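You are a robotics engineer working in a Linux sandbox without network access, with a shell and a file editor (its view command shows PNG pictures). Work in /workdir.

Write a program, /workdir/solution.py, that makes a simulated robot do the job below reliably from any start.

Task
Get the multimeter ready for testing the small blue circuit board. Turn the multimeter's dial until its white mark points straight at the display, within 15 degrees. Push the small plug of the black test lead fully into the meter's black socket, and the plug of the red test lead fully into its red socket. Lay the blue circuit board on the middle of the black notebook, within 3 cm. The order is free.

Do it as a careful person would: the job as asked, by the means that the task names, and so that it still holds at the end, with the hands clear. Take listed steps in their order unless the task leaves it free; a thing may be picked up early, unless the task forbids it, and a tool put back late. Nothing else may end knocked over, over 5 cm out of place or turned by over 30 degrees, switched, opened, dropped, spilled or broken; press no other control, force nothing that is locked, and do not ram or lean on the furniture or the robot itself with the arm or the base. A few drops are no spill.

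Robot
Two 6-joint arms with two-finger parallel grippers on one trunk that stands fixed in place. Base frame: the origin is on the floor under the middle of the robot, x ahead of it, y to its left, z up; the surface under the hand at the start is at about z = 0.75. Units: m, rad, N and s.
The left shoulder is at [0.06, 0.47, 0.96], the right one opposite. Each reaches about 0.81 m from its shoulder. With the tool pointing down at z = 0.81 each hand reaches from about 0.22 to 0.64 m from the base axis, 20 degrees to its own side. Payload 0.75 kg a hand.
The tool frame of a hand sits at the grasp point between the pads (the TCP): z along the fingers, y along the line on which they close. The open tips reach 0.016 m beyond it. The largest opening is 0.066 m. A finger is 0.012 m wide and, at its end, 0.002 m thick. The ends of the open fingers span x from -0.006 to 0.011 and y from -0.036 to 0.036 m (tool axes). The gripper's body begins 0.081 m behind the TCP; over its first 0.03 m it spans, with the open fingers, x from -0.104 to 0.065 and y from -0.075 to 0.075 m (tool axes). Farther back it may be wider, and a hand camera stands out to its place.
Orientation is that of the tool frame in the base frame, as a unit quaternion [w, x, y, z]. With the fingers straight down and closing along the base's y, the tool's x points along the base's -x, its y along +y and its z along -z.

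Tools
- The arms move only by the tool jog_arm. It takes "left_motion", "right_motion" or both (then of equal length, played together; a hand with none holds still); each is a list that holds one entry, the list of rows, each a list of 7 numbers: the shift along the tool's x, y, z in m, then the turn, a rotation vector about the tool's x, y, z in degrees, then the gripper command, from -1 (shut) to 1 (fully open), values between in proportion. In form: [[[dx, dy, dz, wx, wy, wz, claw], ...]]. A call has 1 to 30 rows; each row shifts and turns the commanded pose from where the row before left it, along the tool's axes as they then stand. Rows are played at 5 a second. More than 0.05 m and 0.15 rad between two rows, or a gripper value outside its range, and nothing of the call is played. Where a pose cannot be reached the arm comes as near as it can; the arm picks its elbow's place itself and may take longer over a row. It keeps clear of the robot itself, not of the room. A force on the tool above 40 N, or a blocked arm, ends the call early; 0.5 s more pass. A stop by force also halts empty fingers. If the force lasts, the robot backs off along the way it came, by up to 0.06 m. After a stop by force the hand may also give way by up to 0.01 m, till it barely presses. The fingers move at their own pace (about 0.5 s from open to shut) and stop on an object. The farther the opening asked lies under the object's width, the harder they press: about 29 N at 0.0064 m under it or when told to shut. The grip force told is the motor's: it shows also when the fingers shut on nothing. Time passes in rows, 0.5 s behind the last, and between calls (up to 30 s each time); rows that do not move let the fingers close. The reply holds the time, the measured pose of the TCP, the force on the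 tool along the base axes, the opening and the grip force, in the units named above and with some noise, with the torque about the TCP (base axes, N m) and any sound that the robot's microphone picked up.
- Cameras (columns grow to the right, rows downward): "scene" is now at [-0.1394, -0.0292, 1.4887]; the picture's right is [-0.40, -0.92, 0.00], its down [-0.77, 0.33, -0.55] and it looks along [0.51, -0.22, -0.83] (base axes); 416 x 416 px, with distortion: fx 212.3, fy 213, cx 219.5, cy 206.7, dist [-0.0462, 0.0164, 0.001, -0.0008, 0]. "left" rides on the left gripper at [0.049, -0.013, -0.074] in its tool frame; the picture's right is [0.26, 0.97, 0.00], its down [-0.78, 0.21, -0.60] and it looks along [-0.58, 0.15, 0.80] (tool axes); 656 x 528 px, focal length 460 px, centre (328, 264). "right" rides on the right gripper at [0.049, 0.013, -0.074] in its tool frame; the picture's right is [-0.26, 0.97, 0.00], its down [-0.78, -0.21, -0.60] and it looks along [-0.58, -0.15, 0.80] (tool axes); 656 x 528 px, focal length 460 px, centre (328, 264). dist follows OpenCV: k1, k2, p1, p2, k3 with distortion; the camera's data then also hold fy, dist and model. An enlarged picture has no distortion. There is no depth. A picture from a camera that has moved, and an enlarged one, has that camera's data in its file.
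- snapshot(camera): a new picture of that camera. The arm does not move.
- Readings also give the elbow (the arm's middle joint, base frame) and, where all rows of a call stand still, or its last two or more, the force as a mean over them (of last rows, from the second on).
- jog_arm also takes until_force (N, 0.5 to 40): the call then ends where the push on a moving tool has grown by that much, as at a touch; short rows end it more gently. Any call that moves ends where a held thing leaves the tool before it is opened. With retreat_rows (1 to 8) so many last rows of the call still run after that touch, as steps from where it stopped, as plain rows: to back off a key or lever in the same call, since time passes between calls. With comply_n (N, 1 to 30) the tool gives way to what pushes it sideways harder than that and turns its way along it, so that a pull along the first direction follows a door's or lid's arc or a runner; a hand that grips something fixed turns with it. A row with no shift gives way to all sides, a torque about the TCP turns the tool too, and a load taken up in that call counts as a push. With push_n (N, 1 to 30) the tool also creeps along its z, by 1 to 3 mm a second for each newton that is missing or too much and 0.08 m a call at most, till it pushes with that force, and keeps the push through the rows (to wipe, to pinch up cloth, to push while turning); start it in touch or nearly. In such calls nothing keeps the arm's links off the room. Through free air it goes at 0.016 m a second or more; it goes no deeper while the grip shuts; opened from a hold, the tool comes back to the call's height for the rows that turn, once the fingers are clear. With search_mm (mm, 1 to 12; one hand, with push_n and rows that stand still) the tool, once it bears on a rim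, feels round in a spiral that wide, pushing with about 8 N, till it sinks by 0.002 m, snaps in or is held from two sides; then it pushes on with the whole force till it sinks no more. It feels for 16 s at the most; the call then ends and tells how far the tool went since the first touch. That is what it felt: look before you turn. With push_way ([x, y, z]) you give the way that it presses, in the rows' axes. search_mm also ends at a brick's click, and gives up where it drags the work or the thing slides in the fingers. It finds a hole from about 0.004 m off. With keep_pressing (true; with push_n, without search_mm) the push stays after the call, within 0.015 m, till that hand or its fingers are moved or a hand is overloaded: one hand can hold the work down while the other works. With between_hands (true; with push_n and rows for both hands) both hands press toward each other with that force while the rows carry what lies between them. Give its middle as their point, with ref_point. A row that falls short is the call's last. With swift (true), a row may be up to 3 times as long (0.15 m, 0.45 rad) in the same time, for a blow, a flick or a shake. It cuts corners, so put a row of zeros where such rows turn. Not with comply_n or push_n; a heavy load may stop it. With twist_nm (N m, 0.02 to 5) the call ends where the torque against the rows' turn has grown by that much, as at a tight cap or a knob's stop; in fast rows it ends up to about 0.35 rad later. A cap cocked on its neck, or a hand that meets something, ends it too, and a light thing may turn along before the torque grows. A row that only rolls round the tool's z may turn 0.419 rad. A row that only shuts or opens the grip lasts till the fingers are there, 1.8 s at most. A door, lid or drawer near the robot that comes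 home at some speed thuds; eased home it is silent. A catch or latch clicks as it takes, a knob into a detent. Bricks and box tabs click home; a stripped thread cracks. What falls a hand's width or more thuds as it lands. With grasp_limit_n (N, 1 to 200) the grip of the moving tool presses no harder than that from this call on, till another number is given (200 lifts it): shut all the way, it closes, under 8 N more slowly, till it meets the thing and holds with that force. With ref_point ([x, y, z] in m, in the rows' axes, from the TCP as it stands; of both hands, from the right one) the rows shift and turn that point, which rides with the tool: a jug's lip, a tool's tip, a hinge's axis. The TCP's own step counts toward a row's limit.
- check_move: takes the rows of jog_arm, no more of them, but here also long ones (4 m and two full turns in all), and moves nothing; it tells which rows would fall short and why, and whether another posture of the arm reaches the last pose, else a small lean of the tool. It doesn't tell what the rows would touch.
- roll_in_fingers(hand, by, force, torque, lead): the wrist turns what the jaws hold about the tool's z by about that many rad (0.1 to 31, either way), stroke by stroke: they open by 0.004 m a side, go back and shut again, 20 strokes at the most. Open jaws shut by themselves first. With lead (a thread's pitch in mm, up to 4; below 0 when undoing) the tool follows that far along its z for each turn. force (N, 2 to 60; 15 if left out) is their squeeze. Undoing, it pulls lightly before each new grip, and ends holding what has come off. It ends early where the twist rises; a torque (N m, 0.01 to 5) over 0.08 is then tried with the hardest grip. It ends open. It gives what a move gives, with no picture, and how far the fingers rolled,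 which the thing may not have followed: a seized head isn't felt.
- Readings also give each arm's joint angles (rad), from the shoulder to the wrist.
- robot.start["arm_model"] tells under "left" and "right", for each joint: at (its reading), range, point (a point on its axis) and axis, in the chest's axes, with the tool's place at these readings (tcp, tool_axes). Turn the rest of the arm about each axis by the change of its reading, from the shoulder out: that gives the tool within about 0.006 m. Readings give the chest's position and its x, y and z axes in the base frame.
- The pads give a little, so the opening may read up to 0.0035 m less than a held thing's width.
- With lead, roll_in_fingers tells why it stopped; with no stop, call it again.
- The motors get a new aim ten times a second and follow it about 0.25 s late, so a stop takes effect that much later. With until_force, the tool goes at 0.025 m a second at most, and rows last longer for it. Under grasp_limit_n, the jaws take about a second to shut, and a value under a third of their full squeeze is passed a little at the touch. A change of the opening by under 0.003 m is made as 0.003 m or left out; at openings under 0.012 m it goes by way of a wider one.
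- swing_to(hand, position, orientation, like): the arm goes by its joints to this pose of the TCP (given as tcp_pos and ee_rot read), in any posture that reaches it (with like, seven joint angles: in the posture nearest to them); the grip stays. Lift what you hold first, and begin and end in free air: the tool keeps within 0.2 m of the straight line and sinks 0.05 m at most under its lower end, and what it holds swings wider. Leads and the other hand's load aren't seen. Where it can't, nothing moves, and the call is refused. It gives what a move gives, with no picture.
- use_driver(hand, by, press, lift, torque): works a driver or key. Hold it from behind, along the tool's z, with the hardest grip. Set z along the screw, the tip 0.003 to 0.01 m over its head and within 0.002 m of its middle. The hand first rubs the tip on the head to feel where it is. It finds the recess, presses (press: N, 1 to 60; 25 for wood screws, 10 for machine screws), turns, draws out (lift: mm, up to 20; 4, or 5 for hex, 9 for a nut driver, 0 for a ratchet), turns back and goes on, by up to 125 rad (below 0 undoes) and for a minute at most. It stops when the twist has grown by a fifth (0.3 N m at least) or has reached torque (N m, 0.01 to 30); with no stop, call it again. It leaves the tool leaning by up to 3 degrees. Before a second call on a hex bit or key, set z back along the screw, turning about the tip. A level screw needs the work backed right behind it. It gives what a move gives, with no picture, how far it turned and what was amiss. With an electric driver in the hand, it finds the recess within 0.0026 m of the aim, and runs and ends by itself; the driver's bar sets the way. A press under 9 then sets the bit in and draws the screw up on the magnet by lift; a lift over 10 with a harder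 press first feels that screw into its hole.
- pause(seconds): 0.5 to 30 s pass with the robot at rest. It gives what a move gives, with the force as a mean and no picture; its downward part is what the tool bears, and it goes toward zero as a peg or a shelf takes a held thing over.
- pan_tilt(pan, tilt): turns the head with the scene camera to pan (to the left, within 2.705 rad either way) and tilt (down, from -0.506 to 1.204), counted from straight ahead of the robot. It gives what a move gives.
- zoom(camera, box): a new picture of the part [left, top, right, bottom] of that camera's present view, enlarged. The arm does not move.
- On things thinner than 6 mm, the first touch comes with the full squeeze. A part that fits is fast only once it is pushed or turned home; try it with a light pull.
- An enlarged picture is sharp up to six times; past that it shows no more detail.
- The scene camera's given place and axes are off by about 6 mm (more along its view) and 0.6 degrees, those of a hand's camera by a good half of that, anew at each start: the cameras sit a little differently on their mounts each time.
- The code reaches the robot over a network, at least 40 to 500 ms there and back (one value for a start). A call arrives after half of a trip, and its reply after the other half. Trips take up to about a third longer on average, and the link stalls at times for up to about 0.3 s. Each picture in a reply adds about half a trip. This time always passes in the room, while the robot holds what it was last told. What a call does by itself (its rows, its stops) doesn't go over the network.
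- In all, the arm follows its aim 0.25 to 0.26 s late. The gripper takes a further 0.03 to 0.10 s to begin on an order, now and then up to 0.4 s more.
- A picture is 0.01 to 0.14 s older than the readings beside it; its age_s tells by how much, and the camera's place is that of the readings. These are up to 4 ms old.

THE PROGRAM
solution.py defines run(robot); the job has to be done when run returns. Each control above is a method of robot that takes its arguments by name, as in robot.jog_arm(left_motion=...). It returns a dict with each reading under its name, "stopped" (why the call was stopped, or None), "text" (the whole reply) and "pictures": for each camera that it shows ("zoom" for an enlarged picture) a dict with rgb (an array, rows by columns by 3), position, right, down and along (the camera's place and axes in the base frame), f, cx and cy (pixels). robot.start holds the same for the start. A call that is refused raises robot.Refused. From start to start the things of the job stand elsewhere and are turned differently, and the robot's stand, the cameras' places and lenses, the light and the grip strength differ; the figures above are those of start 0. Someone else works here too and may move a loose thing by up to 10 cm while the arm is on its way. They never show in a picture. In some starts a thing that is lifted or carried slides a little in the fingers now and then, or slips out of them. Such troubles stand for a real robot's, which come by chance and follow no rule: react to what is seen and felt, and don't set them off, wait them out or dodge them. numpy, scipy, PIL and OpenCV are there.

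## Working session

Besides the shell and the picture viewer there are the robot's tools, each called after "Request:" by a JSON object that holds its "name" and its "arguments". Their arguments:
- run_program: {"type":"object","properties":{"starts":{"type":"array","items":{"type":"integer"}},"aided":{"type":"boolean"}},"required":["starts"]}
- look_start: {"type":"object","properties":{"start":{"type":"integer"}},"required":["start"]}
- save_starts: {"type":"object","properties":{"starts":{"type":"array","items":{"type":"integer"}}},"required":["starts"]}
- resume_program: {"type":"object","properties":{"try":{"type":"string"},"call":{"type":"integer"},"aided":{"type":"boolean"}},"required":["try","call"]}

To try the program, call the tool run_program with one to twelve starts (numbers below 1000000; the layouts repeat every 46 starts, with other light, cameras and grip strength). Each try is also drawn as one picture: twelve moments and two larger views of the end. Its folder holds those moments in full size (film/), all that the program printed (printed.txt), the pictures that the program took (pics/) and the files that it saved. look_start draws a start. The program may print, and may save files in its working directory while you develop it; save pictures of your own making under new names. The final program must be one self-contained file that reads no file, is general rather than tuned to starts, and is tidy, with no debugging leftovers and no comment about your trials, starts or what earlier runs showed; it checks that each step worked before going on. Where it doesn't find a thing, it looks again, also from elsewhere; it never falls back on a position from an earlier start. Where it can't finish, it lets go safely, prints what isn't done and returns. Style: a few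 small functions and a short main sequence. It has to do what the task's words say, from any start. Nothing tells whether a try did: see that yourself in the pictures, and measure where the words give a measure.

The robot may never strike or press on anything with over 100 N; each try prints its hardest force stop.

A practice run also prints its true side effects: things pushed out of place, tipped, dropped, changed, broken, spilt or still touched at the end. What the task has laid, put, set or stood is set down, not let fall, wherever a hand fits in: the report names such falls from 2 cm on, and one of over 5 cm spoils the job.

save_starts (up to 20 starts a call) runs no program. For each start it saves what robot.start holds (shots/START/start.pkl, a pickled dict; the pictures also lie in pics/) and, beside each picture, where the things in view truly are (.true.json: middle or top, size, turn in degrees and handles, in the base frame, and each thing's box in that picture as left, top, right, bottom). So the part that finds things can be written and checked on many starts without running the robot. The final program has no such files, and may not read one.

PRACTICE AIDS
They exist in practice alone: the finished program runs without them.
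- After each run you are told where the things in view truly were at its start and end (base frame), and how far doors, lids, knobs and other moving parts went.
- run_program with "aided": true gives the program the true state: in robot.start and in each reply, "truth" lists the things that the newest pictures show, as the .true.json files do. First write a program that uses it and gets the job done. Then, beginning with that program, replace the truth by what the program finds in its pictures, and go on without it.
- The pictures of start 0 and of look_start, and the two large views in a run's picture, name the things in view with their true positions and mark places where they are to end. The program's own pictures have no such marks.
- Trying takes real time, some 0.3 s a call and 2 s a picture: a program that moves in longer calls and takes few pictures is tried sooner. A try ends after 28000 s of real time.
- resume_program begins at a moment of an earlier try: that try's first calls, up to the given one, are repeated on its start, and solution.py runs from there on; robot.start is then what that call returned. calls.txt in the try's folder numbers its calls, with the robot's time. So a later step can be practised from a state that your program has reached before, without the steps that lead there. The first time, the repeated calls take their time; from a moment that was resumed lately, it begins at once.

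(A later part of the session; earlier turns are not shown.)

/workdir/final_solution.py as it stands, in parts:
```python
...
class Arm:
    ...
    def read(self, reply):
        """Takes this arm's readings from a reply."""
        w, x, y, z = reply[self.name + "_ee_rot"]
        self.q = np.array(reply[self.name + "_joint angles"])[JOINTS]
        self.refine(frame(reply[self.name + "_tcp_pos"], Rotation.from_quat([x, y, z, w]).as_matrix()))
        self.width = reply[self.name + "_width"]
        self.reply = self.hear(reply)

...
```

Request:
{"name": "run_program", "arguments": {"starts": [305,351,397,303,349], "aided": true}}

```text
start 305: the program ran to its end; ended at 426 s after 218 calls; force stops 0; side effects: none; picture: runs/091_start305/film.png
truly, at the start (base frame, m): range dial middle [0.29, 0.093, 0.78], turned to 45.0 degrees (shut 0.0, open 270.0); test lead plug middle [0.34, -0.076, 0.757], turned -35.0 degrees; multimeter middle [0.293, 0.096, 0.763], turned -48.0 degrees; test lead plug middle [0.369, 0.184, 0.757], turned -175.0 degrees; salvaged circuit board middle [0.25, -0.046, 0.754], turned -97.0 degrees; notebook middle [0.582, -0.019, 0.756], turned 175.0 degrees; spare circuit board middle [0.37, -0.14, 0.754], turned -90.0 degrees; test probe middle [0.29, -0.16, 0.756], turned -90.0 degrees; ruler middle [0.426, -0.26, 0.751], turned -90.0 degrees; glass fuse middle [0.492, -0.203, 0.757], turned -98.0 degrees; blown fuse middle [0.532, -0.204, 0.757], turned -88.0 degrees; test probe middle [0.352, 0.29, 0.755], turned -90.0 degrees; test lead middle [0.371, 0.295, 0.754]; small battery middle [0.479, 0.238, 0.759], turned -78.0 degrees; case screw middle [0.502, 0.157, 0.756], turned 50.0 degrees;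 test lead middle [0.198, 0.014, 0.72]
truly, at the end (base frame, m): range dial middle [0.284, 0.091, 0.78], turned to 135.0 degrees (shut 0.0, open 270.0); test lead plug middle [0.254, 0.044, 0.784], turned 56.0 degrees; multimeter middle [0.287, 0.094, 0.763], turned -49.0 degrees; test lead plug middle [0.272, 0.062, 0.784], turned -138.0 degrees; salvaged circuit board middle [0.578, -0.013, 0.767], turned -134.0 degrees; notebook middle [0.58, -0.02, 0.756], turned 175.0 degrees; steel parts dish middle [0.3, -0.38, 0.771], turned -90.0 degrees; test lead middle [0.344, 0.271, 0.756]; test probe middle [0.352, 0.29, 0.755], turned -90.0 degrees; ruler middle [0.426, -0.26, 0.751], turned -90.0 degrees; test probe middle [0.301, -0.121, 0.755], turned -92.0 degrees; spare circuit board middle [0.37, -0.14, 0.754], turned -90.0 degrees; small battery middle [0.461, 0.296, 0.759], turned -87.0 degrees; power resistor middle [0.486, -0.308, 0.758], turned -84.0 degrees; small battery middle [0.479, 0.238, 0.759], turned -78.0 degrees; small battery middle [0.495, 0.295, 0.759], turned -91.0 degrees
truly, parts that move: range dial turns from 0 (shut) to 270 (open) degrees: 45 at the start, 44.5 to 135 on the way, 135 at the end
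All done.
PLAN black 0.41 right flip 180 tilt 12 swing 15
PUSH right 0.078 6 True
PLAN red 0.2 left flip 180 tilt 12 swing 0
PUSH left 0.135 10 True

start 351: the program ran to its end; ended at 413 s after 221 calls; force stops 0; side effects: none; picture: runs/091_start351/film.png
truly, at the start (base frame, m): range dial middle [0.29, 0.093, 0.78], turned to 45.0 degrees (shut 0.0, open 270.0); test lead plug middle [0.34, -0.076, 0.757], turned -35.0 degrees; multimeter middle [0.293, 0.096, 0.763], turned -48.0 degrees; test lead plug middle [0.369, 0.184, 0.757], turned -175.0 degrees; salvaged circuit board middle [0.25, -0.046, 0.754], turned -97.0 degrees; notebook middle [0.582, -0.019, 0.756], turned 175.0 degrees; spare circuit board middle [0.37, -0.14, 0.754], turned -90.0 degrees; test probe middle [0.29, -0.16, 0.756], turned -90.0 degrees; glass fuse middle [0.492, -0.203, 0.757], turned -98.0 degrees; ruler middle [0.426, -0.26, 0.751], turned -90.0 degrees; test probe middle [0.352, 0.29, 0.755], turned -90.0 degrees; test lead middle [0.371, 0.295, 0.754]; blown fuse middle [0.532, -0.204, 0.757], turned -88.0 degrees; small battery middle [0.479, 0.238, 0.759], turned -78.0 degrees; small battery middle [0.461, 0.296, 0.759], turned -87.0 degrees; case screw middle [0.502, 0.157, 0.756], turned 50.0 degrees
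truly, at the end (base frame, m): range dial middle [0.292, 0.097, 0.78], turned to 135.0 degrees (shut 0.0, open 270.0); test lead plug middle [0.263, 0.049, 0.784], turned 56.0 degrees; multimeter middle [0.295, 0.099, 0.763], turned -48.0 degrees; test lead plug middle [0.281, 0.067, 0.784], turned -141.0 degrees; salvaged circuit board middle [0.579, -0.009, 0.767], turned -136.0 degrees; notebook middle [0.58, -0.02, 0.756], turned 175.0 degrees; steel parts dish middle [0.3, -0.38, 0.771], turned -90.0 degrees; test probe middle [0.352, 0.29, 0.755], turned -90.0 degrees; test lead middle [0.346, 0.272, 0.756]; test probe middle [0.296, -0.16, 0.755], turned -87.0 degrees; ruler middle [0.426, -0.26, 0.751], turned -90.0 degrees; spare circuit board middle [0.37, -0.14, 0.754], turned -90.0 degrees; small battery middle [0.461, 0.296, 0.759], turned -87.0 degrees; power resistor middle [0.486, -0.308, 0.758], turned -84.0 degrees; small battery middle [0.479, 0.238, 0.759], turned -78.0 degrees; small battery middle [0.495, 0.295, 0.759], turned -91.0 degrees
truly, parts that move: range dial turns from 0 (shut) to 270 (open) degrees: 45 at the start, 44.4 to 135.4 on the way, 135 at the end
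All done.
PLAN black 0.4 right flip 180 tilt 12 swing 15
PUSH right 0.079 6 True
PLAN red 0.2 left flip 180 tilt 12 swing 0
PUSH left 0.132 18 True

start 397: the program ran to its end; ended at 403 s after 227 calls; force stops 0; side effects: none; picture: runs/091_start397/film.png
truly, at the start (base frame, m): range dial middle [0.29, 0.093, 0.78], turned to 45.0 degrees (shut 0.0, open 270.0); test lead plug middle [0.34, -0.076, 0.757], turned -35.0 degrees; multimeter middle [0.293, 0.096, 0.763], turned -48.0 degrees; test lead plug middle [0.369, 0.184, 0.757], turned -175.0 degrees; salvaged circuit board middle [0.25, -0.046, 0.754], turned -97.0 degrees; notebook middle [0.582, -0.019, 0.756], turned 175.0 degrees; test probe middle [0.291, -0.16, 0.756], turned -90.0 degrees; spare circuit board middle [0.37, -0.14, 0.754], turned -90.0 degrees; test probe middle [0.352, 0.29, 0.755], turned -90.0 degrees; test lead middle [0.371, 0.295, 0.754]; small battery middle [0.479, 0.238, 0.759], turned -78.0 degrees; test lead middle [0.198, 0.014, 0.72]; case screw middle [0.502, 0.158, 0.756], turned 50.0 degrees; small battery middle [0.461, 0.296, 0.759], turned -87.0 degrees; case screw middle [0.516, 0.147, 0.756], turned -50.0 degrees; case screw middle [0.529, 0.156, 0.756], turned 5.0 degrees
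truly, at the end (base frame, m): range dial middle [0.291, 0.094, 0.78], turned to 135.0 degrees (shut 0.0, open 270.0); test lead plug middle [0.262, 0.047, 0.784], turned 57.0 degrees; multimeter middle [0.294, 0.097, 0.763], turned -48.0 degrees; test lead plug middle [0.279, 0.065, 0.784], turned -139.0 degrees; salvaged circuit board middle [0.577, -0.021, 0.767], turned -136.0 degrees; notebook middle [0.58, -0.021, 0.756], turned 175.0 degrees; steel parts dish middle [0.3, -0.38, 0.771], turned -90.0 degrees; test lead middle [0.345, 0.272, 0.756]; test probe middle [0.352, 0.29, 0.755], turned -90.0 degrees; test probe middle [0.297, -0.161, 0.755], turned -92.0 degrees; ruler middle [0.426, -0.26, 0.751], turned -90.0 degrees; spare circuit board middle [0.37, -0.14, 0.754], turned -90.0 degrees; small battery middle [0.461, 0.296, 0.759], turned -87.0 degrees; power resistor middle [0.486, -0.308, 0.758], turned -84.0 degrees; small battery middle [0.479, 0.238, 0.759], turned -78.0 degrees; small battery middle [0.495, 0.295, 0.759], turned -91.0 degrees
truly, parts that move: range dial turns from 0 (shut) to 270 (open) degrees: 45 at the start, 44.4 to 135 on the way, 135 at the end
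All done.
PLAN black 0.39 right flip 180 tilt 12 swing 15
PUSH right 0.078 10 True
PLAN red 0.2 left flip 180 tilt 12 swing 0
PUSH left 0.133 10 True

start 303: the program ran to its end; ended at 444 s after 255 calls; force stops 0; side effects: none; picture: runs/091_start303/film.png
truly, at the start (base frame, m): range dial middle [0.418, -0.029, 0.78], turned to 45.0 degrees (shut 0.0, open 270.0); multimeter middle [0.422, -0.028, 0.763], turned -81.0 degrees; salvaged circuit board middle [0.32, -0.13, 0.754], turned -160.0 degrees; notebook middle [0.61, -0.116, 0.756], turned 93.0 degrees; spare circuit board middle [0.42, -0.24, 0.754], turned -90.0 degrees; ruler middle [0.476, -0.36, 0.751], turned -90.0 degrees; glass fuse middle [0.542, -0.303, 0.757], turned -98.0 degrees; test probe middle [0.342, -0.26, 0.755], turned -89.0 degrees; power resistor middle [0.536, -0.408, 0.758], turned -84.0 degrees; blown fuse middle [0.582, -0.304, 0.757], turned -88.0 degrees; test lead middle [0.341, 0.137, 0.752]; parts tray middle [0.585, -0.37, 0.758], turned -92.0 degrees; power resistor middle [0.58, -0.41, 0.758], turned -89.0 degrees; steel parts dish middle [0.35, -0.48, 0.771], turned -90.0 degrees; glass fuse middle [0.622, -0.305, 0.757], turned -78.0 degrees; test probe middle [0.402, 0.19, 0.755], turned -90.0 degrees
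truly, at the end (base frame, m): range dial middle [0.418, -0.031, 0.78], turned to 135.0 degrees (shut 0.0, open 270.0); test lead plug middle [0.367, -0.055, 0.784], turned 26.0 degrees; multimeter middle [0.422, -0.031, 0.763], turned -81.0 degrees; test lead plug middle [0.386, -0.045, 0.784], turned -89.0 degrees; salvaged circuit board middle [0.603, -0.116, 0.767], turned 125.0 degrees; notebook middle [0.609, -0.117, 0.756], turned 93.0 degrees; test probe middle [0.338, -0.261, 0.755], turned -89.0 degrees; steel parts dish middle [0.35, -0.48, 0.771], turned -90.0 degrees; spare circuit board middle [0.42, -0.24, 0.754], turned -90.0 degrees; test probe middle [0.402, 0.19, 0.755], turned -90.0 degrees; test lead middle [0.346, 0.138, 0.755]; ruler middle [0.476, -0.36, 0.751], turned -90.0 degrees; test lead middle [0.32, -0.069, 0.765]; glass fuse middle [0.542, -0.303, 0.757], turned -98.0 degrees; small battery middle [0.511, 0.196, 0.759], turned -87.0 degrees; power resistor middle [0.536, -0.408, 0.758], turned -84.0 degrees
truly, parts that move: range dial turns from 0 (shut) to 270 (open) degrees: 45 at the start, 44.5 to 135 on the way, 135 at the end
All done.
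PLAN red 1.34 right flip 180 tilt 2 swing 90
PUSH right 0.045 18 True
PLAN black 0.34 right flip 180 tilt 12 swing 15
PUSH right 0.099 14 True

start 349: the program ran to its end; ended at 383 s after 211 calls; force stops 0; side effects: none; picture: runs/091_start349/film.png
truly, at the start (base frame, m): range dial middle [0.418, -0.029, 0.78], turned to 45.0 degrees (shut 0.0, open 270.0); multimeter middle [0.422, -0.028, 0.763], turned -81.0 degrees; salvaged circuit board middle [0.32, -0.13, 0.754], turned -160.0 degrees; notebook middle [0.61, -0.116, 0.756], turned 93.0 degrees; test probe middle [0.342, -0.259, 0.755], turned -89.0 degrees; spare circuit board middle [0.42, -0.24, 0.754], turned -90.0 degrees; ruler middle [0.476, -0.36, 0.751], turned -90.0 degrees; test lead middle [0.243, -0.083, 0.743]; test lead middle [0.341, 0.137, 0.752]; glass fuse middle [0.542, -0.302, 0.757], turned -98.0 degrees; steel parts dish middle [0.35, -0.48, 0.771], turned -90.0 degrees; blown fuse middle [0.582, -0.304, 0.757], turned -88.0 degrees; power resistor middle [0.536, -0.408, 0.758], turned -84.0 degrees; test probe middle [0.402, 0.19, 0.755], turned -90.0 degrees; parts tray middle [0.585, -0.37, 0.758], turned -92.0 degrees; glass fuse middle [0.622, -0.305, 0.757], turned -78.0 degrees
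truly, at the end (base frame, m): range dial middle [0.418, -0.031, 0.78], turned to 135.0 degrees (shut 0.0, open 270.0); test lead plug middle [0.368, -0.055, 0.784], turned 24.0 degrees; multimeter middle [0.422, -0.03, 0.763], turned -81.0 degrees; test lead plug middle [0.387, -0.044, 0.784], turned -87.0 degrees; salvaged circuit board middle [0.595, -0.12, 0.767], turned -148.0 degrees; notebook middle [0.61, -0.116, 0.756], turned 93.0 degrees; test probe middle [0.337, -0.26, 0.755], turned -91.0 degrees; steel parts dish middle [0.35, -0.48, 0.771], turned -90.0 degrees; spare circuit board middle [0.42, -0.24, 0.754], turned -90.0 degrees; test probe middle [0.402, 0.19, 0.755], turned -90.0 degrees; test lead middle [0.348, 0.139, 0.755]; ruler middle [0.476, -0.36, 0.751], turned -90.0 degrees; test lead middle [0.321, -0.069, 0.765]; small battery middle [0.511, 0.196, 0.759], turned -87.0 degrees; glass fuse middle [0.542, -0.302, 0.757], turned -98.0 degrees; power resistor middle [0.536, -0.408, 0.758], turned -84.0 degrees
truly, parts that move: range dial turns from 0 (shut) to 270 (open) degrees: 45 at the start, 44.5 to 135 on the way, 135 at the end
All done.
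PLAN red 1.35 right flip 180 tilt 2 swing 90
PUSH right 0.044 18 True
PLAN black 0.34 right flip 180 tilt 12 swing 15
PUSH right 0.1 22 True
```

```bash
cd /workdir; for r in runs/091_*; do echo $r; grep -h "PLAN leads\|PLAN shift\|PLAN slide\|TROUBLE" $r/log.txt | sed -E 's/yaw[^[]*z \[[^]]*\]//g' | cut -c1-100; done
```

```text
runs/091_start303
PLAN leads 2 0.01 True -0.016
PLAN leads 1 0.0 True -0.016
PLAN shift right [ 286.8 -135.2  767.1]  [294.  -92.  767.1] 
PLAN leads 1 0.01 True -0.016
PLAN shift right [331.5 -93.9 767.1]  [ 366.  -116.   767.1] 
PLAN leads 2 0.013 False 0.001
PLAN slide [19. -4.  0.] True
runs/091_start305
PLAN leads 14 0.004 True -0.016
PLAN leads 2 0.002 True -0.016
PLAN shift right [280.5 -74.1 767.1]  [294.  -36.  767.1] 
PLAN leads 1 0.029 False 0.009
runs/091_start349
PLAN leads 3 0.009 True -0.016
PLAN leads 3 0.009 False -0.004
PLAN slide [23. -1.  0.] True
runs/091_start351
PLAN leads 2 0.003 True -0.016
PLAN leads 1 0.003 True -0.016
PLAN shift right [213.3 -29.6 767.1]  [270.   -4.  767.1] 
PLAN leads 1 0.012 False 0.003
PLAN slide [21. 23.  0.] True
runs/091_start397
PLAN leads 3 0.004 True -0.016
PLAN leads 1 0.003 True -0.016
PLAN shift right [213.  -31.5 767.1]  [286.  -20.  767.1] 
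PLAN leads 1 0.031 False 0.01
```

```bash
cd /workdir && ls && cp -r dev dev_091; python3 final.py && cp final_solution.py solution.py && wc -l solution.py && python3 -c "import ast;ast.parse(open('solution.py').read())" && diff solution_084.py solution.py
```

```text
__pycache__
a1.py
a10.py
a11.py
a12.py
a13.py
a14.py
a15.py
a16.py
a17.py
a18.py
a19.py
a2.py
a20.py
a21.py
a22.py
a23.py
a24.py
a25.py
a3.py
a30.py
a31.py
a32.py
a33.py
a34.py
a35.py
a36.py
a37.py
a38.py
a39.py
a4.py
a40.py
a41.py
a42.py
a43.py
a44.py
a45.py
a46.py
a47.py
a48.py
a5.py
a50.py
a51.py
a52.py
a53.py
a6.py
a60.py
a61.py
a62.py
a63.py
a64.py
a65.py
a66.py
a7.py
a70.py
a71.py
a72.py
a73.py
a8.py
a80.py
a81.py
a82.py
a83.py
a9.py
boards.pkl
boardset.pkl
dev
dev_025
dev_026
dev_029
dev_031
dev_036
dev_041
dev_043
dev_044
dev_050
dev_053
dev_059
dev_060
dev_065
dev_070
dev_073
dev_076
dev_079
dev_082
dr.py
ds.py
ed.py
final.py
final_solution.py
jl.py
mk.sh
mont.py
pics
plugres.pkl
plugres0.pkl
ps.py
res63_0.pkl
res63_1.pkl
runs
shots
solution.py
solution_084.py
st.pkl
start0
state.py
summ.py
t1.py
t2.py
tm.py
tr.py
vl.py
vw.py
vw2.py
vw3.py
unused top set()
unused attrs set()
long meter_sketch 28
long fit_outline 24
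long search_plug 27
long turn_dial 24
long hand_over 23
long take 24
no doc ['__init__', '__init__', '__init__', '__init__']
1773 lines 163 functions
1772 solution.py
1065,1066c1065,1066
<     def free_places(self, room):
<         """Points of the desk before the robot with so much bare desk round them."""
---
>     def free_places(self, room, spacing):
>         """Points of the desk before the robot, so far apart, with so much bare desk round them."""
1071a1072
>         step = round(spacing / (2 * MM))
1073c1074
<                   for column, row in product(range(35, 126, 10), range(20, 281, 10)) if rooms[row, column] > room]
---
>                   for column, row in product(range(35, 126, step), range(20, 281, step)) if rooms[row, column] > room]
1214c1215,1216
<     """Costs and poses for laying the pinched lead down where it runs well past the board."""
---
>     """Costs and poses for laying the pinched lead down where it runs past the board: the nearer the
>     better, as its probe or the multimeter may be drawn along."""
1217c1219
<     for place in bench.free_places(0.012):
---
>     for place in bench.free_places(0.012, 0.008):
1221c1223
<         if max(aside.min(), -aside.max()) > 0.025 and norm(shift) < 0.1 and gap(way, bench.blocks[1:]) > 3 * MM:
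---
>         if max(aside.min(), -aside.max()) > 0.016 and norm(shift) < 0.1 and gap(way, bench.blocks[1:]) > 3 * MM:
1385c1387
<     for place in sorted(bench.free_places(0.02), key=lambda place: norm(place - target))[:56:7]:
---
>     for place in sorted(bench.free_places(0.02, 0.02), key=lambda place: norm(place - target))[:56:7]:
```

Request:
{"name": "run_program", "arguments": {"starts": [264,265,266,267,268,269,270,271,272,273,274,275]}}

```text
start 264: the program ran to its end; ended at 330 s after 186 calls; force stops 0; side effects: none; picture: runs/092_start264/film.png
truly, at the start (base frame, m): range dial middle [0.334, 0.081, 0.78], turned to 45.0 degrees (shut 0.0, open 270.0); multimeter middle [0.338, 0.081, 0.763], turned -89.0 degrees; salvaged circuit board middle [0.385, -0.03, 0.754], turned 167.0 degrees; notebook middle [0.59, -0.025, 0.756], turned 7.0 degrees; test probe middle [0.398, 0.29, 0.755], turned -90.0 degrees; small battery middle [0.511, 0.296, 0.759], turned -87.0 degrees; test lead middle [0.345, 0.301, 0.752]; small battery middle [0.529, 0.238, 0.759], turned -78.0 degrees; small battery middle [0.545, 0.295, 0.759], turned -91.0 degrees; battery tray middle [0.56, 0.27, 0.758], turned -88.0 degrees; small battery middle [0.574, 0.239, 0.759], turned -98.0 degrees; small battery middle [0.579, 0.295, 0.759], turned -95.0 degrees; test probe middle [0.342, -0.16, 0.755], turned -90.0 degrees; screw tray middle [0.575, 0.15, 0.756], turned -94.0 degrees; test lead middle [0.282, 0.113, 0.746]; spare circuit board middle [0.42, -0.14, 0.754], turned -90.0 degrees
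truly, at the end (base frame, m): range dial middle [0.331, 0.088, 0.78], turned to 134.9 degrees (shut 0.0, open 270.0); test lead plug middle [0.277, 0.074, 0.784], turned -1.0 degrees; multimeter middle [0.335, 0.088, 0.763], turned -90.0 degrees; test lead plug middle [0.297, 0.079, 0.784], turned -93.0 degrees; salvaged circuit board middle [0.581, -0.021, 0.767], turned 128.0 degrees; notebook middle [0.59, -0.025, 0.756], turned 7.0 degrees; steel parts dish middle [0.35, -0.38, 0.771], turned -90.0 degrees; test lead middle [0.348, 0.294, 0.755]; test probe middle [0.398, 0.29, 0.755], turned -90.0 degrees; test probe middle [0.342, -0.16, 0.755], turned -90.0 degrees; test lead middle [0.26, 0.109, 0.749]; ruler middle [0.476, -0.26, 0.751], turned -90.0 degrees; spare circuit board middle [0.42, -0.14, 0.754], turned -90.0 degrees; small battery middle [0.511, 0.296, 0.759], turned -87.0 degrees; power resistor middle [0.536, -0.308, 0.758], turned -84.0 degrees; small battery middle [0.529, 0.238, 0.759], turned -78.0 degrees
truly, parts that move: range dial turns from 0 (shut) to 270 (open) degrees: 45 at the start, 44.4 to 134.9 on the way, 134.9 at the end
All done.

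start 265: the program ran to its end; ended at 433 s after 209 calls; force stops 0; side effects: none; picture: runs/092_start265/film.png
truly, at the start (base frame, m): range dial middle [0.334, 0.027, 0.78], turned to 45.0 degrees (shut 0.0, open 270.0); test lead plug middle [0.46, -0.079, 0.757], turned 163.0 degrees; multimeter middle [0.335, 0.031, 0.763], turned -12.0 degrees; salvaged circuit board middle [0.438, -0.02, 0.754], turned -23.0 degrees; notebook middle [0.607, -0.109, 0.756], turned -85.0 degrees; test lead middle [0.325, 0.17, 0.752]; test probe middle [0.342, -0.21, 0.755], turned -90.0 degrees; test probe middle [0.402, 0.24, 0.755], turned -90.0 degrees; spare circuit board middle [0.42, -0.19, 0.754], turned -90.0 degrees; test lead middle [0.421, -0.111, 0.757]; small battery middle [0.511, 0.246, 0.759], turned -87.0 degrees; small battery middle [0.529, 0.188, 0.759], turned -78.0 degrees; ruler middle [0.476, -0.31, 0.751], turned -90.0 degrees; small battery middle [0.545, 0.245, 0.759], turned -91.0 degrees; glass fuse middle [0.542, -0.253, 0.757], turned -98.0 degrees; case screw middle [0.552, 0.107, 0.756], turned 50.0 degrees
truly, at the end (base frame, m): range dial middle [0.334, 0.022, 0.78], turned to 135.0 degrees (shut 0.0, open 270.0); test lead plug middle [0.338, -0.033, 0.784], turned 96.0 degrees; multimeter middle [0.334, 0.026, 0.763], turned -12.0 degrees; test lead plug middle [0.335, -0.013, 0.784], turned -10.0 degrees; salvaged circuit board middle [0.61, -0.107, 0.767], turned -55.0 degrees; notebook middle [0.606, -0.11, 0.756], turned -85.0 degrees; steel parts dish middle [0.35, -0.43, 0.771], turned -90.0 degrees; test probe middle [0.342, -0.21, 0.755], turned -90.0 degrees; test probe middle [0.402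, 0.24, 0.755], turned -90.0 degrees; test lead middle [0.327, 0.169, 0.754]; spare circuit board middle [0.42, -0.19, 0.754], turned -90.0 degrees; ruler middle [0.476, -0.31, 0.751], turned -90.0 degrees; test lead middle [0.379, -0.104, 0.757]; small battery middle [0.511, 0.246, 0.759], turned -87.0 degrees; power resistor middle [0.536, -0.358, 0.758], turned -84.0 degrees; glass fuse middle [0.542, -0.253, 0.757], turned -98.0 degrees
truly, parts that move: range dial turns from 0 (shut) to 270 (open) degrees: 45 at the start, 45 to 135 on the way, 135 at the end
All done.

start 266: the program ran to its end; ended at 359 s after 198 calls; force stops 0; side effects: none; picture: runs/092_start266/film.png
truly, at the start (base frame, m): range dial middle [0.422, 0.127, 0.78], turned to 45.0 degrees (shut 0.0, open 270.0); multimeter middle [0.426, 0.126, 0.763], turned -106.0 degrees; test lead plug middle [0.376, 0.041, 0.757], turned 116.0 degrees; salvaged circuit board middle [0.445, 0.013, 0.754], turned -177.0 degrees; notebook middle [0.619, -0.054, 0.756], turned -86.0 degrees; test probe middle [0.34, -0.16, 0.756], turned -90.0 degrees; spare circuit board middle [0.42, -0.14, 0.754], turned -90.0 degrees; test lead middle [0.379, 0.188, 0.756]; test probe middle [0.401, 0.29, 0.756], turned -89.0 degrees; ruler middle [0.476, -0.26, 0.751], turned -90.0 degrees; glass fuse middle [0.542, -0.202, 0.757], turned -98.0 degrees; small battery middle [0.529, 0.238, 0.759], turned -78.0 degrees; case screw middle [0.552, 0.158, 0.756], turned 50.0 degrees; test lead middle [0.226, -0.006, 0.685]; small battery middle [0.511, 0.296, 0.759], turned -87.0 degrees; blown fuse middle [0.582, -0.204, 0.757], turned -88.0 degrees
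truly, at the end (base frame, m): range dial middle [0.421, 0.128, 0.78], turned to 135.0 degrees (shut 0.0, open 270.0); test lead plug middle [0.366, 0.128, 0.784], turned -17.0 degrees; multimeter middle [0.425, 0.127, 0.763], turned -104.0 degrees; test lead plug middle [0.388, 0.118, 0.784], turned 119.0 degrees; salvaged circuit board middle [0.607, -0.069, 0.767], turned 127.0 degrees; notebook middle [0.619, -0.054, 0.756], turned -86.0 degrees; steel parts dish middle [0.35, -0.38, 0.771], turned -90.0 degrees; test probe middle [0.401, 0.29, 0.756], turned -89.0 degrees; test lead middle [0.378, 0.207, 0.758]; test probe middle [0.34, -0.16, 0.756], turned -90.0 degrees; ruler middle [0.476, -0.26, 0.751], turned -90.0 degrees; spare circuit board middle [0.42, -0.14, 0.754], turned -90.0 degrees; small battery middle [0.511, 0.296, 0.759], turned -87.0 degrees; power resistor middle [0.536, -0.308, 0.758], turned -84.0 degrees; small battery middle [0.529, 0.238, 0.759], turned -78.0 degrees; small battery middle [0.545, 0.295, 0.759], turned -91.0 degrees
truly, parts that move: range dial turns from 0 (shut) to 270 (open) degrees: 45 at the start, 44.3 to 135 on the way, 135 at the end
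All done.

start 267: the program ran to its end; ended at 391 s after 226 calls; force stops 0; side effects: none; picture: runs/092_start267/film.png
truly, at the start (base frame, m): range dial middle [0.415, 0.073, 0.78], turned to 45.0 degrees (shut 0.0, open 270.0); multimeter middle [0.411, 0.072, 0.763], turned 111.0 degrees; salvaged circuit board middle [0.461, -0.101, 0.754], turned 24.0 degrees; notebook middle [0.636, -0.071, 0.756], turned -7.0 degrees; test probe middle [0.391, -0.21, 0.756], turned -90.0 degrees; spare circuit board middle [0.47, -0.19, 0.754], turned -90.0 degrees; test lead middle [0.343, 0.188, 0.744]; test probe middle [0.448, 0.24, 0.755], turned -90.0 degrees; ruler middle [0.526, -0.31, 0.751], turned -90.0 degrees; glass fuse middle [0.592, -0.253, 0.757], turned -98.0 degrees; test lead middle [0.268, -0.076, 0.679]; small battery middle [0.579, 0.188, 0.759], turned -78.0 degrees; blown fuse middle [0.632, -0.254, 0.757], turned -88.0 degrees; small battery middle [0.561, 0.246, 0.759], turned -87.0 degrees; case screw middle [0.602, 0.107, 0.756], turned 50.0 degrees; steel parts dish middle [0.4, -0.43, 0.771], turned -90.0 degrees
truly, at the end (base frame, m): range dial middle [0.411, 0.076, 0.78], turned to 135.0 degrees (shut 0.0, open 270.0); test lead plug middle [0.448, 0.112, 0.784], turned -68.0 degrees; multimeter middle [0.407, 0.074, 0.763], turned 112.0 degrees; test lead plug middle [0.432, 0.1, 0.784], turned 22.0 degrees; salvaged circuit board middle [0.628, -0.076, 0.767], turned 36.0 degrees; notebook middle [0.634, -0.072, 0.756], turned -6.0 degrees; steel parts dish middle [0.4, -0.43, 0.771], turned -90.0 degrees; test lead middle [0.377, 0.186, 0.756]; test probe middle [0.391, -0.209, 0.755],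 turned -84.0 degrees; test probe middle [0.448, 0.24, 0.755], turned -90.0 degrees; spare circuit board middle [0.47, -0.19, 0.754], turned -90.0 degrees; ruler middle [0.526, -0.31, 0.751], turned -90.0 degrees; small battery middle [0.561, 0.246, 0.759], turned -87.0 degrees; test lead middle [0.301, 0.001, 0.735]; small battery middle [0.595, 0.245, 0.759], turned -91.0 degrees; small battery middle [0.579, 0.188, 0.759], turned -78.0 degrees
truly, parts that move: range dial turns from 0 (shut) to 270 (open) degrees: 45 at the start, 45 to 135 on the way, 135 at the end
All done.

start 268: the program ran to its end; ended at 384 s after 202 calls; force stops 0; side effects: none; picture: runs/092_start268/film.png
truly, at the start (base frame, m): range dial middle [0.366, -0.039, 0.78], turned to 45.0 degrees (shut 0.0, open 270.0); multimeter middle [0.362, -0.038, 0.763], turned 78.0 degrees; salvaged circuit board middle [0.454, -0.165, 0.754], turned 53.0 degrees; notebook middle [0.626, -0.141, 0.756], turned -98.0 degrees; test lead middle [0.315, 0.142, 0.754]; test probe middle [0.398, 0.19, 0.755], turned -90.0 degrees; test probe middle [0.342, -0.26, 0.755], turned -90.0 degrees; test lead middle [0.246, -0.05, 0.746]; spare circuit board middle [0.42, -0.24, 0.754], turned -90.0 degrees; small battery middle [0.529, 0.138, 0.759], turned -78.0 degrees; small battery middle [0.511, 0.196, 0.759], turned -87.0 degrees; case screw middle [0.552, 0.058, 0.756], turned 50.0 degrees; ruler middle [0.476, -0.36, 0.751], turned -90.0 degrees; case screw middle [0.566, 0.047, 0.756], turned -50.0 degrees; glass fuse middle [0.542, -0.302, 0.757], turned -98.0 degrees; small battery middle [0.545, 0.195, 0.759], turned -91.0 degrees
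truly, at the end (base frame, m): range dial middle [0.362, -0.042, 0.78], turned to 135.0 degrees (shut 0.0, open 270.0); test lead plug middle [0.41, -0.046, 0.784], turned 77.0 degrees; multimeter middle [0.358, -0.041, 0.763], turned 76.0 degrees; test lead plug middle [0.393, -0.037, 0.784], turned 9.0 degrees; salvaged circuit board middle [0.625, -0.14, 0.767], turned 29.0 degrees; notebook middle [0.626, -0.141, 0.756], turned -98.0 degrees; test probe middle [0.342, -0.26, 0.755], turned -90.0 degrees; steel parts dish middle [0.35, -0.48, 0.771], turned -90.0 degrees; spare circuit board middle [0.42, -0.24, 0.754], turned -90.0 degrees; test probe middle [0.398, 0.19, 0.755], turned -90.0 degrees; test lead middle [0.374, 0.117, 0.762]; ruler middle [0.476, -0.36, 0.751], turned -90.0 degrees; test lead middle [0.268, -0.043, 0.749]; small battery middle [0.511, 0.196, 0.759], turned -87.0 degrees; glass fuse middle [0.542, -0.302, 0.757], turned -98.0 degrees; small battery middle [0.545, 0.195, 0.759], turned -91.0 degrees
truly, parts that move: range dial turns from 0 (shut) to 270 (open) degrees: 45 at the start, 45 to 135 on the way, 135 at the end
All done.

start 269: the program ran to its end; ended at 421 s after 219 calls; force stops 0; side effects: none; picture: runs/092_start269/film.png
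truly, at the start (base frame, m): range dial middle [0.425, -0.019, 0.78], turned to 45.0 degrees (shut 0.0, open 270.0); multimeter middle [0.424, -0.023, 0.763], turned 170.0 degrees; salvaged circuit board middle [0.415, -0.167, 0.754], turned -24.0 degrees; notebook middle [0.643, -0.141, 0.756], turned -93.0 degrees; spare circuit board middle [0.42, -0.24, 0.754], turned -90.0 degrees; test probe middle [0.342, -0.26, 0.755], turned -89.0 degrees; test probe middle [0.398, 0.19, 0.755], turned -90.0 degrees; test lead middle [0.337, 0.23, 0.753]; ruler middle [0.476, -0.36, 0.751], turned -90.0 degrees; small battery middle [0.529, 0.138, 0.759], turned -78.0 degrees; glass fuse middle [0.542, -0.302, 0.757], turned -98.0 degrees; small battery middle [0.511, 0.196, 0.759], turned -87.0 degrees; case screw middle [0.552, 0.058, 0.756], turned 50.0 degrees; case screw middle [0.566, 0.047, 0.756], turned -50.0 degrees; blown fuse middle [0.582, -0.304, 0.757], turned -88.0 degrees; small battery middle [0.545, 0.195, 0.759], turned -91.0 degrees
truly, at the end (base frame, m): range dial middle [0.429, -0.016, 0.78], turned to 135.0 degrees (shut 0.0, open 270.0); test lead plug middle [0.425, 0.039, 0.784], turned -101.0 degrees; multimeter middle [0.429, -0.02, 0.763], turned 170.0 degrees; test lead plug middle [0.416, 0.02, 0.784], turned -8.0 degrees; salvaged circuit board middle [0.64, -0.143, 0.767], turned -60.0 degrees; notebook middle [0.643, -0.141, 0.756], turned -93.0 degrees; test probe middle [0.342, -0.26, 0.755], turned -89.0 degrees; test lead middle [0.38, 0.192, 0.755]; steel parts dish middle [0.35, -0.48, 0.771], turned -90.0 degrees; spare circuit board middle [0.42, -0.24, 0.754], turned -90.0 degrees; test probe middle [0.398, 0.19, 0.755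], turned -90.0 degrees; ruler middle [0.476, -0.36, 0.751], turned -90.0 degrees; small battery middle [0.511, 0.196, 0.759], turned -87.0 degrees; glass fuse middle [0.542, -0.302, 0.757], turned -98.0 degrees; power resistor middle [0.536, -0.408, 0.758], turned -84.0 degrees; small battery middle [0.545, 0.195, 0.759], turned -91.0 degrees
truly, parts that move: range dial turns from 0 (shut) to 270 (open) degrees: 45 at the start, 44 to 135.4 on the way, 135 at the end
All done.

start 270: the program ran to its end; ended at 382 s after 197 calls; force stops 0; side effects: none; picture: runs/092_start270/film.png
truly, at the start (base frame, m): range dial middle [0.319, 0.066, 0.78], turned to 45.0 degrees (shut 0.0, open 270.0); multimeter middle [0.323, 0.068, 0.763], turned -63.0 degrees; test lead plug middle [0.318, 0.211, 0.757], turned 96.0 degrees; salvaged circuit board middle [0.326, -0.044, 0.754], turned -7.0 degrees; notebook middle [0.615, -0.094, 0.756], turned -2.0 degrees; spare circuit board middle [0.37, -0.19, 0.754], turned -90.0 degrees; test probe middle [0.291, -0.21, 0.756], turned -90.0 degrees; test probe middle [0.353, 0.24, 0.756], turned -89.0 degrees; test lead middle [0.309, 0.258, 0.753]; small battery middle [0.479, 0.188, 0.759], turned -78.0 degrees; small battery middle [0.461, 0.246, 0.759], turned -87.0 degrees; case screw middle [0.502, 0.108, 0.756], turned 50.0 degrees; small battery middle [0.495, 0.245, 0.759], turned -91.0 degrees; case screw middle [0.516, 0.097, 0.756], turned -50.0 degrees; small battery middle [0.524, 0.189, 0.759], turned -98.0 degrees; battery tray middle [0.51, 0.22, 0.758], turned -88.0 degrees
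truly, at the end (base frame, m): range dial middle [0.313, 0.069, 0.78], turned to 135.0 degrees (shut 0.0, open 270.0); test lead plug middle [0.27, 0.035, 0.784], turned 11.0 degrees; multimeter middle [0.316, 0.07, 0.763], turned -65.0 degrees; test lead plug middle [0.293, 0.044, 0.784], turned -156.0 degrees; salvaged circuit board middle [0.617, -0.087, 0.767], turned -56.0 degrees; notebook middle [0.615, -0.094, 0.756], turned -2.0 degrees; steel parts dish middle [0.3, -0.43, 0.771], turned -90.0 degrees; test probe middle [0.353, 0.24, 0.755], turned -89.0 degrees; test probe middle [0.292, -0.21, 0.756], turned -89.0 degrees; test lead middle [0.3, 0.178, 0.766]; spare circuit board middle [0.37, -0.19, 0.754], turned -90.0 degrees; ruler middle [0.426, -0.31, 0.751], turned -90.0 degrees; small battery middle [0.461, 0.246, 0.759], turned -87.0 degrees; power resistor middle [0.486, -0.358, 0.758], turned -84.0 degrees; glass fuse middle [0.492, -0.252, 0.757], turned -98.0 degrees; small battery middle [0.495, 0.245, 0.759], turned -91.0 degrees
truly, parts that move: range dial turns from 0 (shut) to 270 (open) degrees: 45 at the start, 45 to 135 on the way, 135 at the end
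All done.

start 271: the program ran to its end; ended at 433 s after 231 calls; force stops 0; side effects: none; picture: runs/092_start271/film.png
truly, at the start (base frame, m): range dial middle [0.432, -0.003, 0.78], turned to 45.0 degrees (shut 0.0, open 270.0); multimeter middle [0.432, 0.001, 0.763], turned -6.0 degrees; salvaged circuit board middle [0.452, -0.149, 0.754], turned 127.0 degrees; notebook middle [0.629, -0.119, 0.756], turned -70.0 degrees; test probe middle [0.342, -0.26, 0.755], turned -89.0 degrees; spare circuit board middle [0.42, -0.24, 0.754], turned -90.0 degrees; test lead middle [0.349, 0.141, 0.752]; ruler middle [0.476, -0.36, 0.751], turned -90.0 degrees; glass fuse middle [0.542, -0.302, 0.757], turned -98.0 degrees; test probe middle [0.402, 0.19, 0.755], turned -90.0 degrees; steel parts dish middle [0.35, -0.48, 0.771], turned -90.0 degrees; blown fuse middle [0.582, -0.304, 0.757], turned -88.0 degrees; power resistor middle [0.536, -0.408, 0.758], turned -84.0 degrees; parts tray middle [0.585, -0.37, 0.758], turned -92.0 degrees; power resistor middle [0.58, -0.41, 0.758], turned -89.0 degrees; glass fuse middle [0.622, -0.305, 0.757], turned -78.0 degrees
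truly, at the end (base frame, m): range dial middle [0.43, -0.002, 0.78], turned to 135.0 degrees (shut 0.0, open 270.0); test lead plug middle [0.439, -0.057, 0.784], turned 85.0 degrees; multimeter middle [0.43, 0.002, 0.763], turned -5.0 degrees; test lead plug middle [0.436, -0.036, 0.784], turned -11.0 degrees; salvaged circuit board middle [0.629, -0.116, 0.767], turned 120.0 degrees; notebook middle [0.629, -0.119, 0.756], turned -70.0 degrees; test probe middle [0.342, -0.26, 0.755], turned -89.0 degrees; steel parts dish middle [0.35, -0.48, 0.771], turned -90.0 degrees; spare circuit board middle [0.42, -0.24, 0.754], turned -90.0 degrees; test probe middle [0.402, 0.19, 0.755], turned -90.0 degrees; test lead middle [0.361, 0.139, 0.754]; ruler middle [0.476, -0.36, 0.751], turned -90.0 degrees; test lead middle [0.352, -0.073, 0.761]; small battery middle [0.511, 0.196, 0.759], turned -87.0 degrees; glass fuse middle [0.542, -0.302, 0.757], turned -98.0 degrees; power resistor middle [0.536, -0.408, 0.758], turned -84.0 degrees
truly, parts that move: range dial turns from 0 (shut) to 270 (open) degrees: 45 at the start, 44.3 to 136.3 on the way, 135 at the end; computer power button slides from 0 (shut) to 2 (open) mm: -0 at the start, -0 to -0 on the way, -0 at the end
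Trouble: the blue board is not where it was seen.
All done.

start 272: the program ran to its end; ended at 428 s after 219 calls; force stops 0; side effects: none; picture: runs/092_start272/film.png
truly, at the start (base frame, m): range dial middle [0.357, 0.091, 0.78], turned to 45.0 degrees (shut 0.0, open 270.0); multimeter middle [0.357, 0.095, 0.763], turned 7.0 degrees; salvaged circuit board middle [0.377, -0.046, 0.754], turned -80.0 degrees; notebook middle [0.571, -0.079, 0.756], turned -100.0 degrees; small battery middle [0.479, 0.188, 0.759], turned -78.0 degrees; case screw middle [0.502, 0.107, 0.756], turned 50.0 degrees; test lead middle [0.29, 0.158, 0.752]; case screw middle [0.516, 0.097, 0.756], turned -50.0 degrees; small battery middle [0.461, 0.246, 0.759], turned -87.0 degrees; test probe middle [0.352, 0.24, 0.755], turned -90.0 degrees; case screw middle [0.529, 0.106, 0.756], turned 5.0 degrees; small battery middle [0.524, 0.189, 0.759], turned -98.0 degrees; screw tray middle [0.525, 0.1, 0.756], turned -94.0 degrees; small battery middle [0.495, 0.245, 0.759], turned -91.0 degrees; battery tray middle [0.51, 0.22, 0.758], turned -88.0 degrees; case screw middle [0.544, 0.094, 0.756], turned -10.0 degrees
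truly, at the end (base frame, m): range dial middle [0.357, 0.084, 0.78], turned to 135.0 degrees (shut 0.0, open 270.0); test lead plug middle [0.373, 0.032, 0.784], turned 68.0 degrees; multimeter middle [0.357, 0.088, 0.763], turned 5.0 degrees; test lead plug middle [0.368, 0.051, 0.784], turned 5.0 degrees; salvaged circuit board middle [0.562, -0.084, 0.767], turned -51.0 degrees; notebook middle [0.571, -0.079, 0.756], turned -100.0 degrees; steel parts dish middle [0.3, -0.43, 0.771], turned -90.0 degrees; test probe middle [0.352, 0.24, 0.755], turned -90.0 degrees; test probe middle [0.29, -0.21, 0.756], turned -90.0 degrees; test lead middle [0.296, 0.179, 0.757]; spare circuit board middle [0.37, -0.19, 0.754], turned -90.0 degrees; ruler middle [0.426, -0.31, 0.751], turned -90.0 degrees; computer power button middle [0.455, 0.547, 1.121], slid to -0.0 (shut 0.0, open 0.002); small battery middle [0.461, 0.246, 0.759], turned -87.0 degrees; power resistor middle [0.486, -0.358, 0.758], turned -84.0 degrees; small battery middle [0.495, 0.245, 0.759], turned -91.0 degrees
truly, parts that move: range dial turns from 0 (shut) to 270 (open) degrees: 45 at the start, 44.6 to 135 on the way, 135 at the end; computer power button slides from 0 (shut) to 2 (open) mm: -0 at the start, -0 to -0 on the way, -0 at the end
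All done.

start 273: the program ran to its end; ended at 323 s after 194 calls; force stops 0; side effects: none; picture: runs/092_start273/film.png
truly, at the start (base frame, m): range dial middle [0.436, 0.092, 0.78], turned to 45.0 degrees (shut 0.0, open 270.0); multimeter middle [0.44, 0.093, 0.763], turned -78.0 degrees; test lead plug middle [0.367, 0.218, 0.757], turned 51.0 degrees; salvaged circuit board middle [0.386, -0.066, 0.754], turned -95.0 degrees; notebook middle [0.643, -0.114, 0.756], turned 89.0 degrees; spare circuit board middle [0.42, -0.19, 0.754], turned -90.0 degrees; test probe middle [0.341, -0.21, 0.756], turned -90.0 degrees; test probe middle [0.403, 0.24, 0.756], turned -89.0 degrees; test lead middle [0.341, 0.275, 0.752]; glass fuse middle [0.542, -0.253, 0.757], turned -98.0 degrees; small battery middle [0.511, 0.246, 0.759], turned -87.0 degrees; small battery middle [0.529, 0.188, 0.759], turned -78.0 degrees; ruler middle [0.476, -0.31, 0.751], turned -90.0 degrees; small battery middle [0.545, 0.245, 0.759], turned -91.0 degrees; case screw middle [0.552, 0.107, 0.756], turned 50.0 degrees; blown fuse middle [0.582, -0.254, 0.757], turned -88.0 degrees
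truly, at the end (base frame, m): range dial middle [0.435, 0.093, 0.78], turned to 134.9 degrees (shut 0.0, open 270.0); test lead plug middle [0.387, 0.066, 0.784], turned 42.0 degrees; multimeter middle [0.439, 0.094, 0.763], turned -78.0 degrees; test lead plug middle [0.41, 0.075, 0.784], turned -153.0 degrees; salvaged circuit board middle [0.639, -0.113, 0.767], turned -148.0 degrees; notebook middle [0.643, -0.114, 0.756], turned 89.0 degrees; test lead middle [0.363, 0.264, 0.756]; steel parts dish middle [0.35, -0.43, 0.771], turned -90.0 degrees; test probe middle [0.342, -0.21, 0.755], turned -89.0 degrees; test probe middle [0.403, 0.24, 0.756], turned -89.0 degrees; spare circuit board middle [0.42, -0.19, 0.754], turned -90.0 degrees; ruler middle [0.476, -0.31, 0.751], turned -90.0 degrees; small battery middle [0.511, 0.246, 0.759], turned -87.0 degrees; power resistor middle [0.536, -0.358, 0.758], turned -84.0 degrees; glass fuse middle [0.542, -0.253, 0.757], turned -98.0 degrees; small battery middle [0.545, 0.245, 0.759], turned -91.0 degrees
truly, parts that move: range dial turns from 0 (shut) to 270 (open) degrees: 45 at the start, 43.6 to 134.9 on the way, 134.9 at the end
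All done.

start 274: the program ran to its end; ended at 400 s after 197 calls; force stops 0; side effects: none; picture: runs/092_start274/film.png
truly, at the start (base frame, m): range dial middle [0.42, -0.037, 0.78], turned to 45.0 degrees (shut 0.0, open 270.0); multimeter middle [0.421, -0.041, 0.763], turned -168.0 degrees; salvaged circuit board middle [0.395, -0.294, 0.754], turned -13.0 degrees; notebook middle [0.613, -0.099, 0.756], turned 82.0 degrees; test lead middle [0.253, 0.017, 0.746]; test lead middle [0.352, 0.195, 0.752]; test probe middle [0.398, 0.19, 0.755], turned -90.0 degrees; test probe middle [0.342, -0.26, 0.755], turned -90.0 degrees; spare circuit board middle [0.42, -0.24, 0.754], turned -90.0 degrees; small battery middle [0.529, 0.138, 0.759], turned -78.0 degrees; case screw middle [0.552, 0.057, 0.756], turned 50.0 degrees; small battery middle [0.511, 0.196, 0.759], turned -87.0 degrees; case screw middle [0.566, 0.047, 0.756], turned -50.0 degrees; ruler middle [0.476, -0.36, 0.751], turned -90.0 degrees; screw tray middle [0.575, 0.05, 0.756], turned -94.0 degrees; case screw middle [0.579, 0.056, 0.756], turned 5.0 degrees
truly, at the end (base frame, m): range dial middle [0.416, -0.037, 0.78], turned to 135.0 degrees (shut 0.0, open 270.0); test lead plug middle [0.391, 0.012, 0.784], turned -77.0 degrees; multimeter middle [0.417, -0.041, 0.763], turned -168.0 degrees; test lead plug middle [0.39, -0.008, 0.784], turned 8.0 degrees; salvaged circuit board middle [0.612, -0.092, 0.767], turned 35.0 degrees; notebook middle [0.613, -0.099, 0.756], turned 82.0 degrees; test probe middle [0.342, -0.211, 0.755], turned -95.0 degrees; test lead middle [0.361, 0.19, 0.757]; steel parts dish middle [0.35, -0.48, 0.771], turned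 -90.0 degrees; spare circuit board middle [0.42, -0.24, 0.754], turned -90.0 degrees; test probe middle [0.398, 0.19, 0.755], turned -90.0 degrees; ruler middle [0.476, -0.36, 0.751], turned -90.0 degrees; small battery middle [0.511, 0.196, 0.759], turned -87.0 degrees; glass fuse middle [0.542, -0.303, 0.757], turned -98.0 degrees; small battery middle [0.545, 0.195, 0.759], turned -91.0 degrees; test lead middle [0.349, 0.001, 0.763]
truly, parts that move: range dial turns from 0 (shut) to 270 (open) degrees: 45 at the start, 44.2 to 135 on the way, 135 at the end
All done.

start 275: the program ran to its end; ended at 428 s after 224 calls; force stops 0; side effects: none; picture: runs/092_start275/film.png
truly, at the start (base frame, m): range dial middle [0.29, -0.043, 0.78], turned to 45.0 degrees (shut 0.0, open 270.0); multimeter middle [0.291, -0.039, 0.763], turned -18.0 degrees; test lead plug middle [0.388, 0.088, 0.757], turned -109.0 degrees; salvaged circuit board middle [0.403, -0.14, 0.754], turned -4.0 degrees; notebook middle [0.627, -0.113, 0.756], turned 6.0 degrees; test probe middle [0.34, -0.26, 0.756], turned -89.0 degrees; ruler middle [0.476, -0.36, 0.751], turned -90.0 degrees; spare circuit board middle [0.42, -0.24, 0.754], turned -90.0 degrees; steel parts dish middle [0.35, -0.48, 0.771], turned -90.0 degrees; test probe middle [0.4, 0.19, 0.756], turned -90.0 degrees; glass fuse middle [0.542, -0.302, 0.757], turned -98.0 degrees; power resistor middle [0.536, -0.408, 0.758], turned -84.0 degrees; small battery middle [0.529, 0.138, 0.759], turned -78.0 degrees; case screw middle [0.552, 0.058, 0.756], turned 50.0 degrees; blown fuse middle [0.582, -0.304, 0.757], turned -88.0 degrees; test lead middle [0.416, 0.243, 0.754]
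truly, at the end (base frame, m): range dial middle [0.291, -0.045, 0.78], turned to 135.0 degrees (shut 0.0, open 270.0); test lead plug middle [0.287, -0.099, 0.784], turned 44.0 degrees; multimeter middle [0.292, -0.041, 0.763], turned -16.0 degrees; test lead plug middle [0.295, -0.075, 0.784], turned -92.0 degrees; salvaged circuit board middle [0.631, -0.11, 0.767], turned -57.0 degrees; notebook middle [0.627, -0.113, 0.756], turned 6.0 degrees; test probe middle [0.339, -0.26, 0.756], turned -84.0 degrees; steel parts dish middle [0.35, -0.48, 0.771], turned -90.0 degrees; test lead middle [0.379, 0.197, 0.758]; spare circuit board middle [0.42, -0.24, 0.754], turned -90.0 degrees; test probe middle [0.398, 0.19, 0.755], turned -91.0 degrees; ruler middle [0.476, -0.36, 0.751], turned -90.0 degrees; test lead middle [0.218, -0.162, 0.673]; small battery middle [0.511, 0.196, 0.759], turned -87.0 degrees; glass fuse middle [0.542, -0.302, 0.757], turned -98.0 degrees; power resistor middle [0.536, -0.408, 0.758], turned -84.0 degrees
truly, parts that move: range dial turns from 0 (shut) to 270 (open) degrees: 45 at the start, 44.7 to 135 on the way, 135 at the end; computer power button slides from 0 (shut) to 2 (open) mm: -0 at the start, -0 to -0 on the way, -0 at the end
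Trouble: the right arm was stopped: stopped in row 7 (right hand): the held thing left the tool; the commanded pose is now the measured one.
All done.
```

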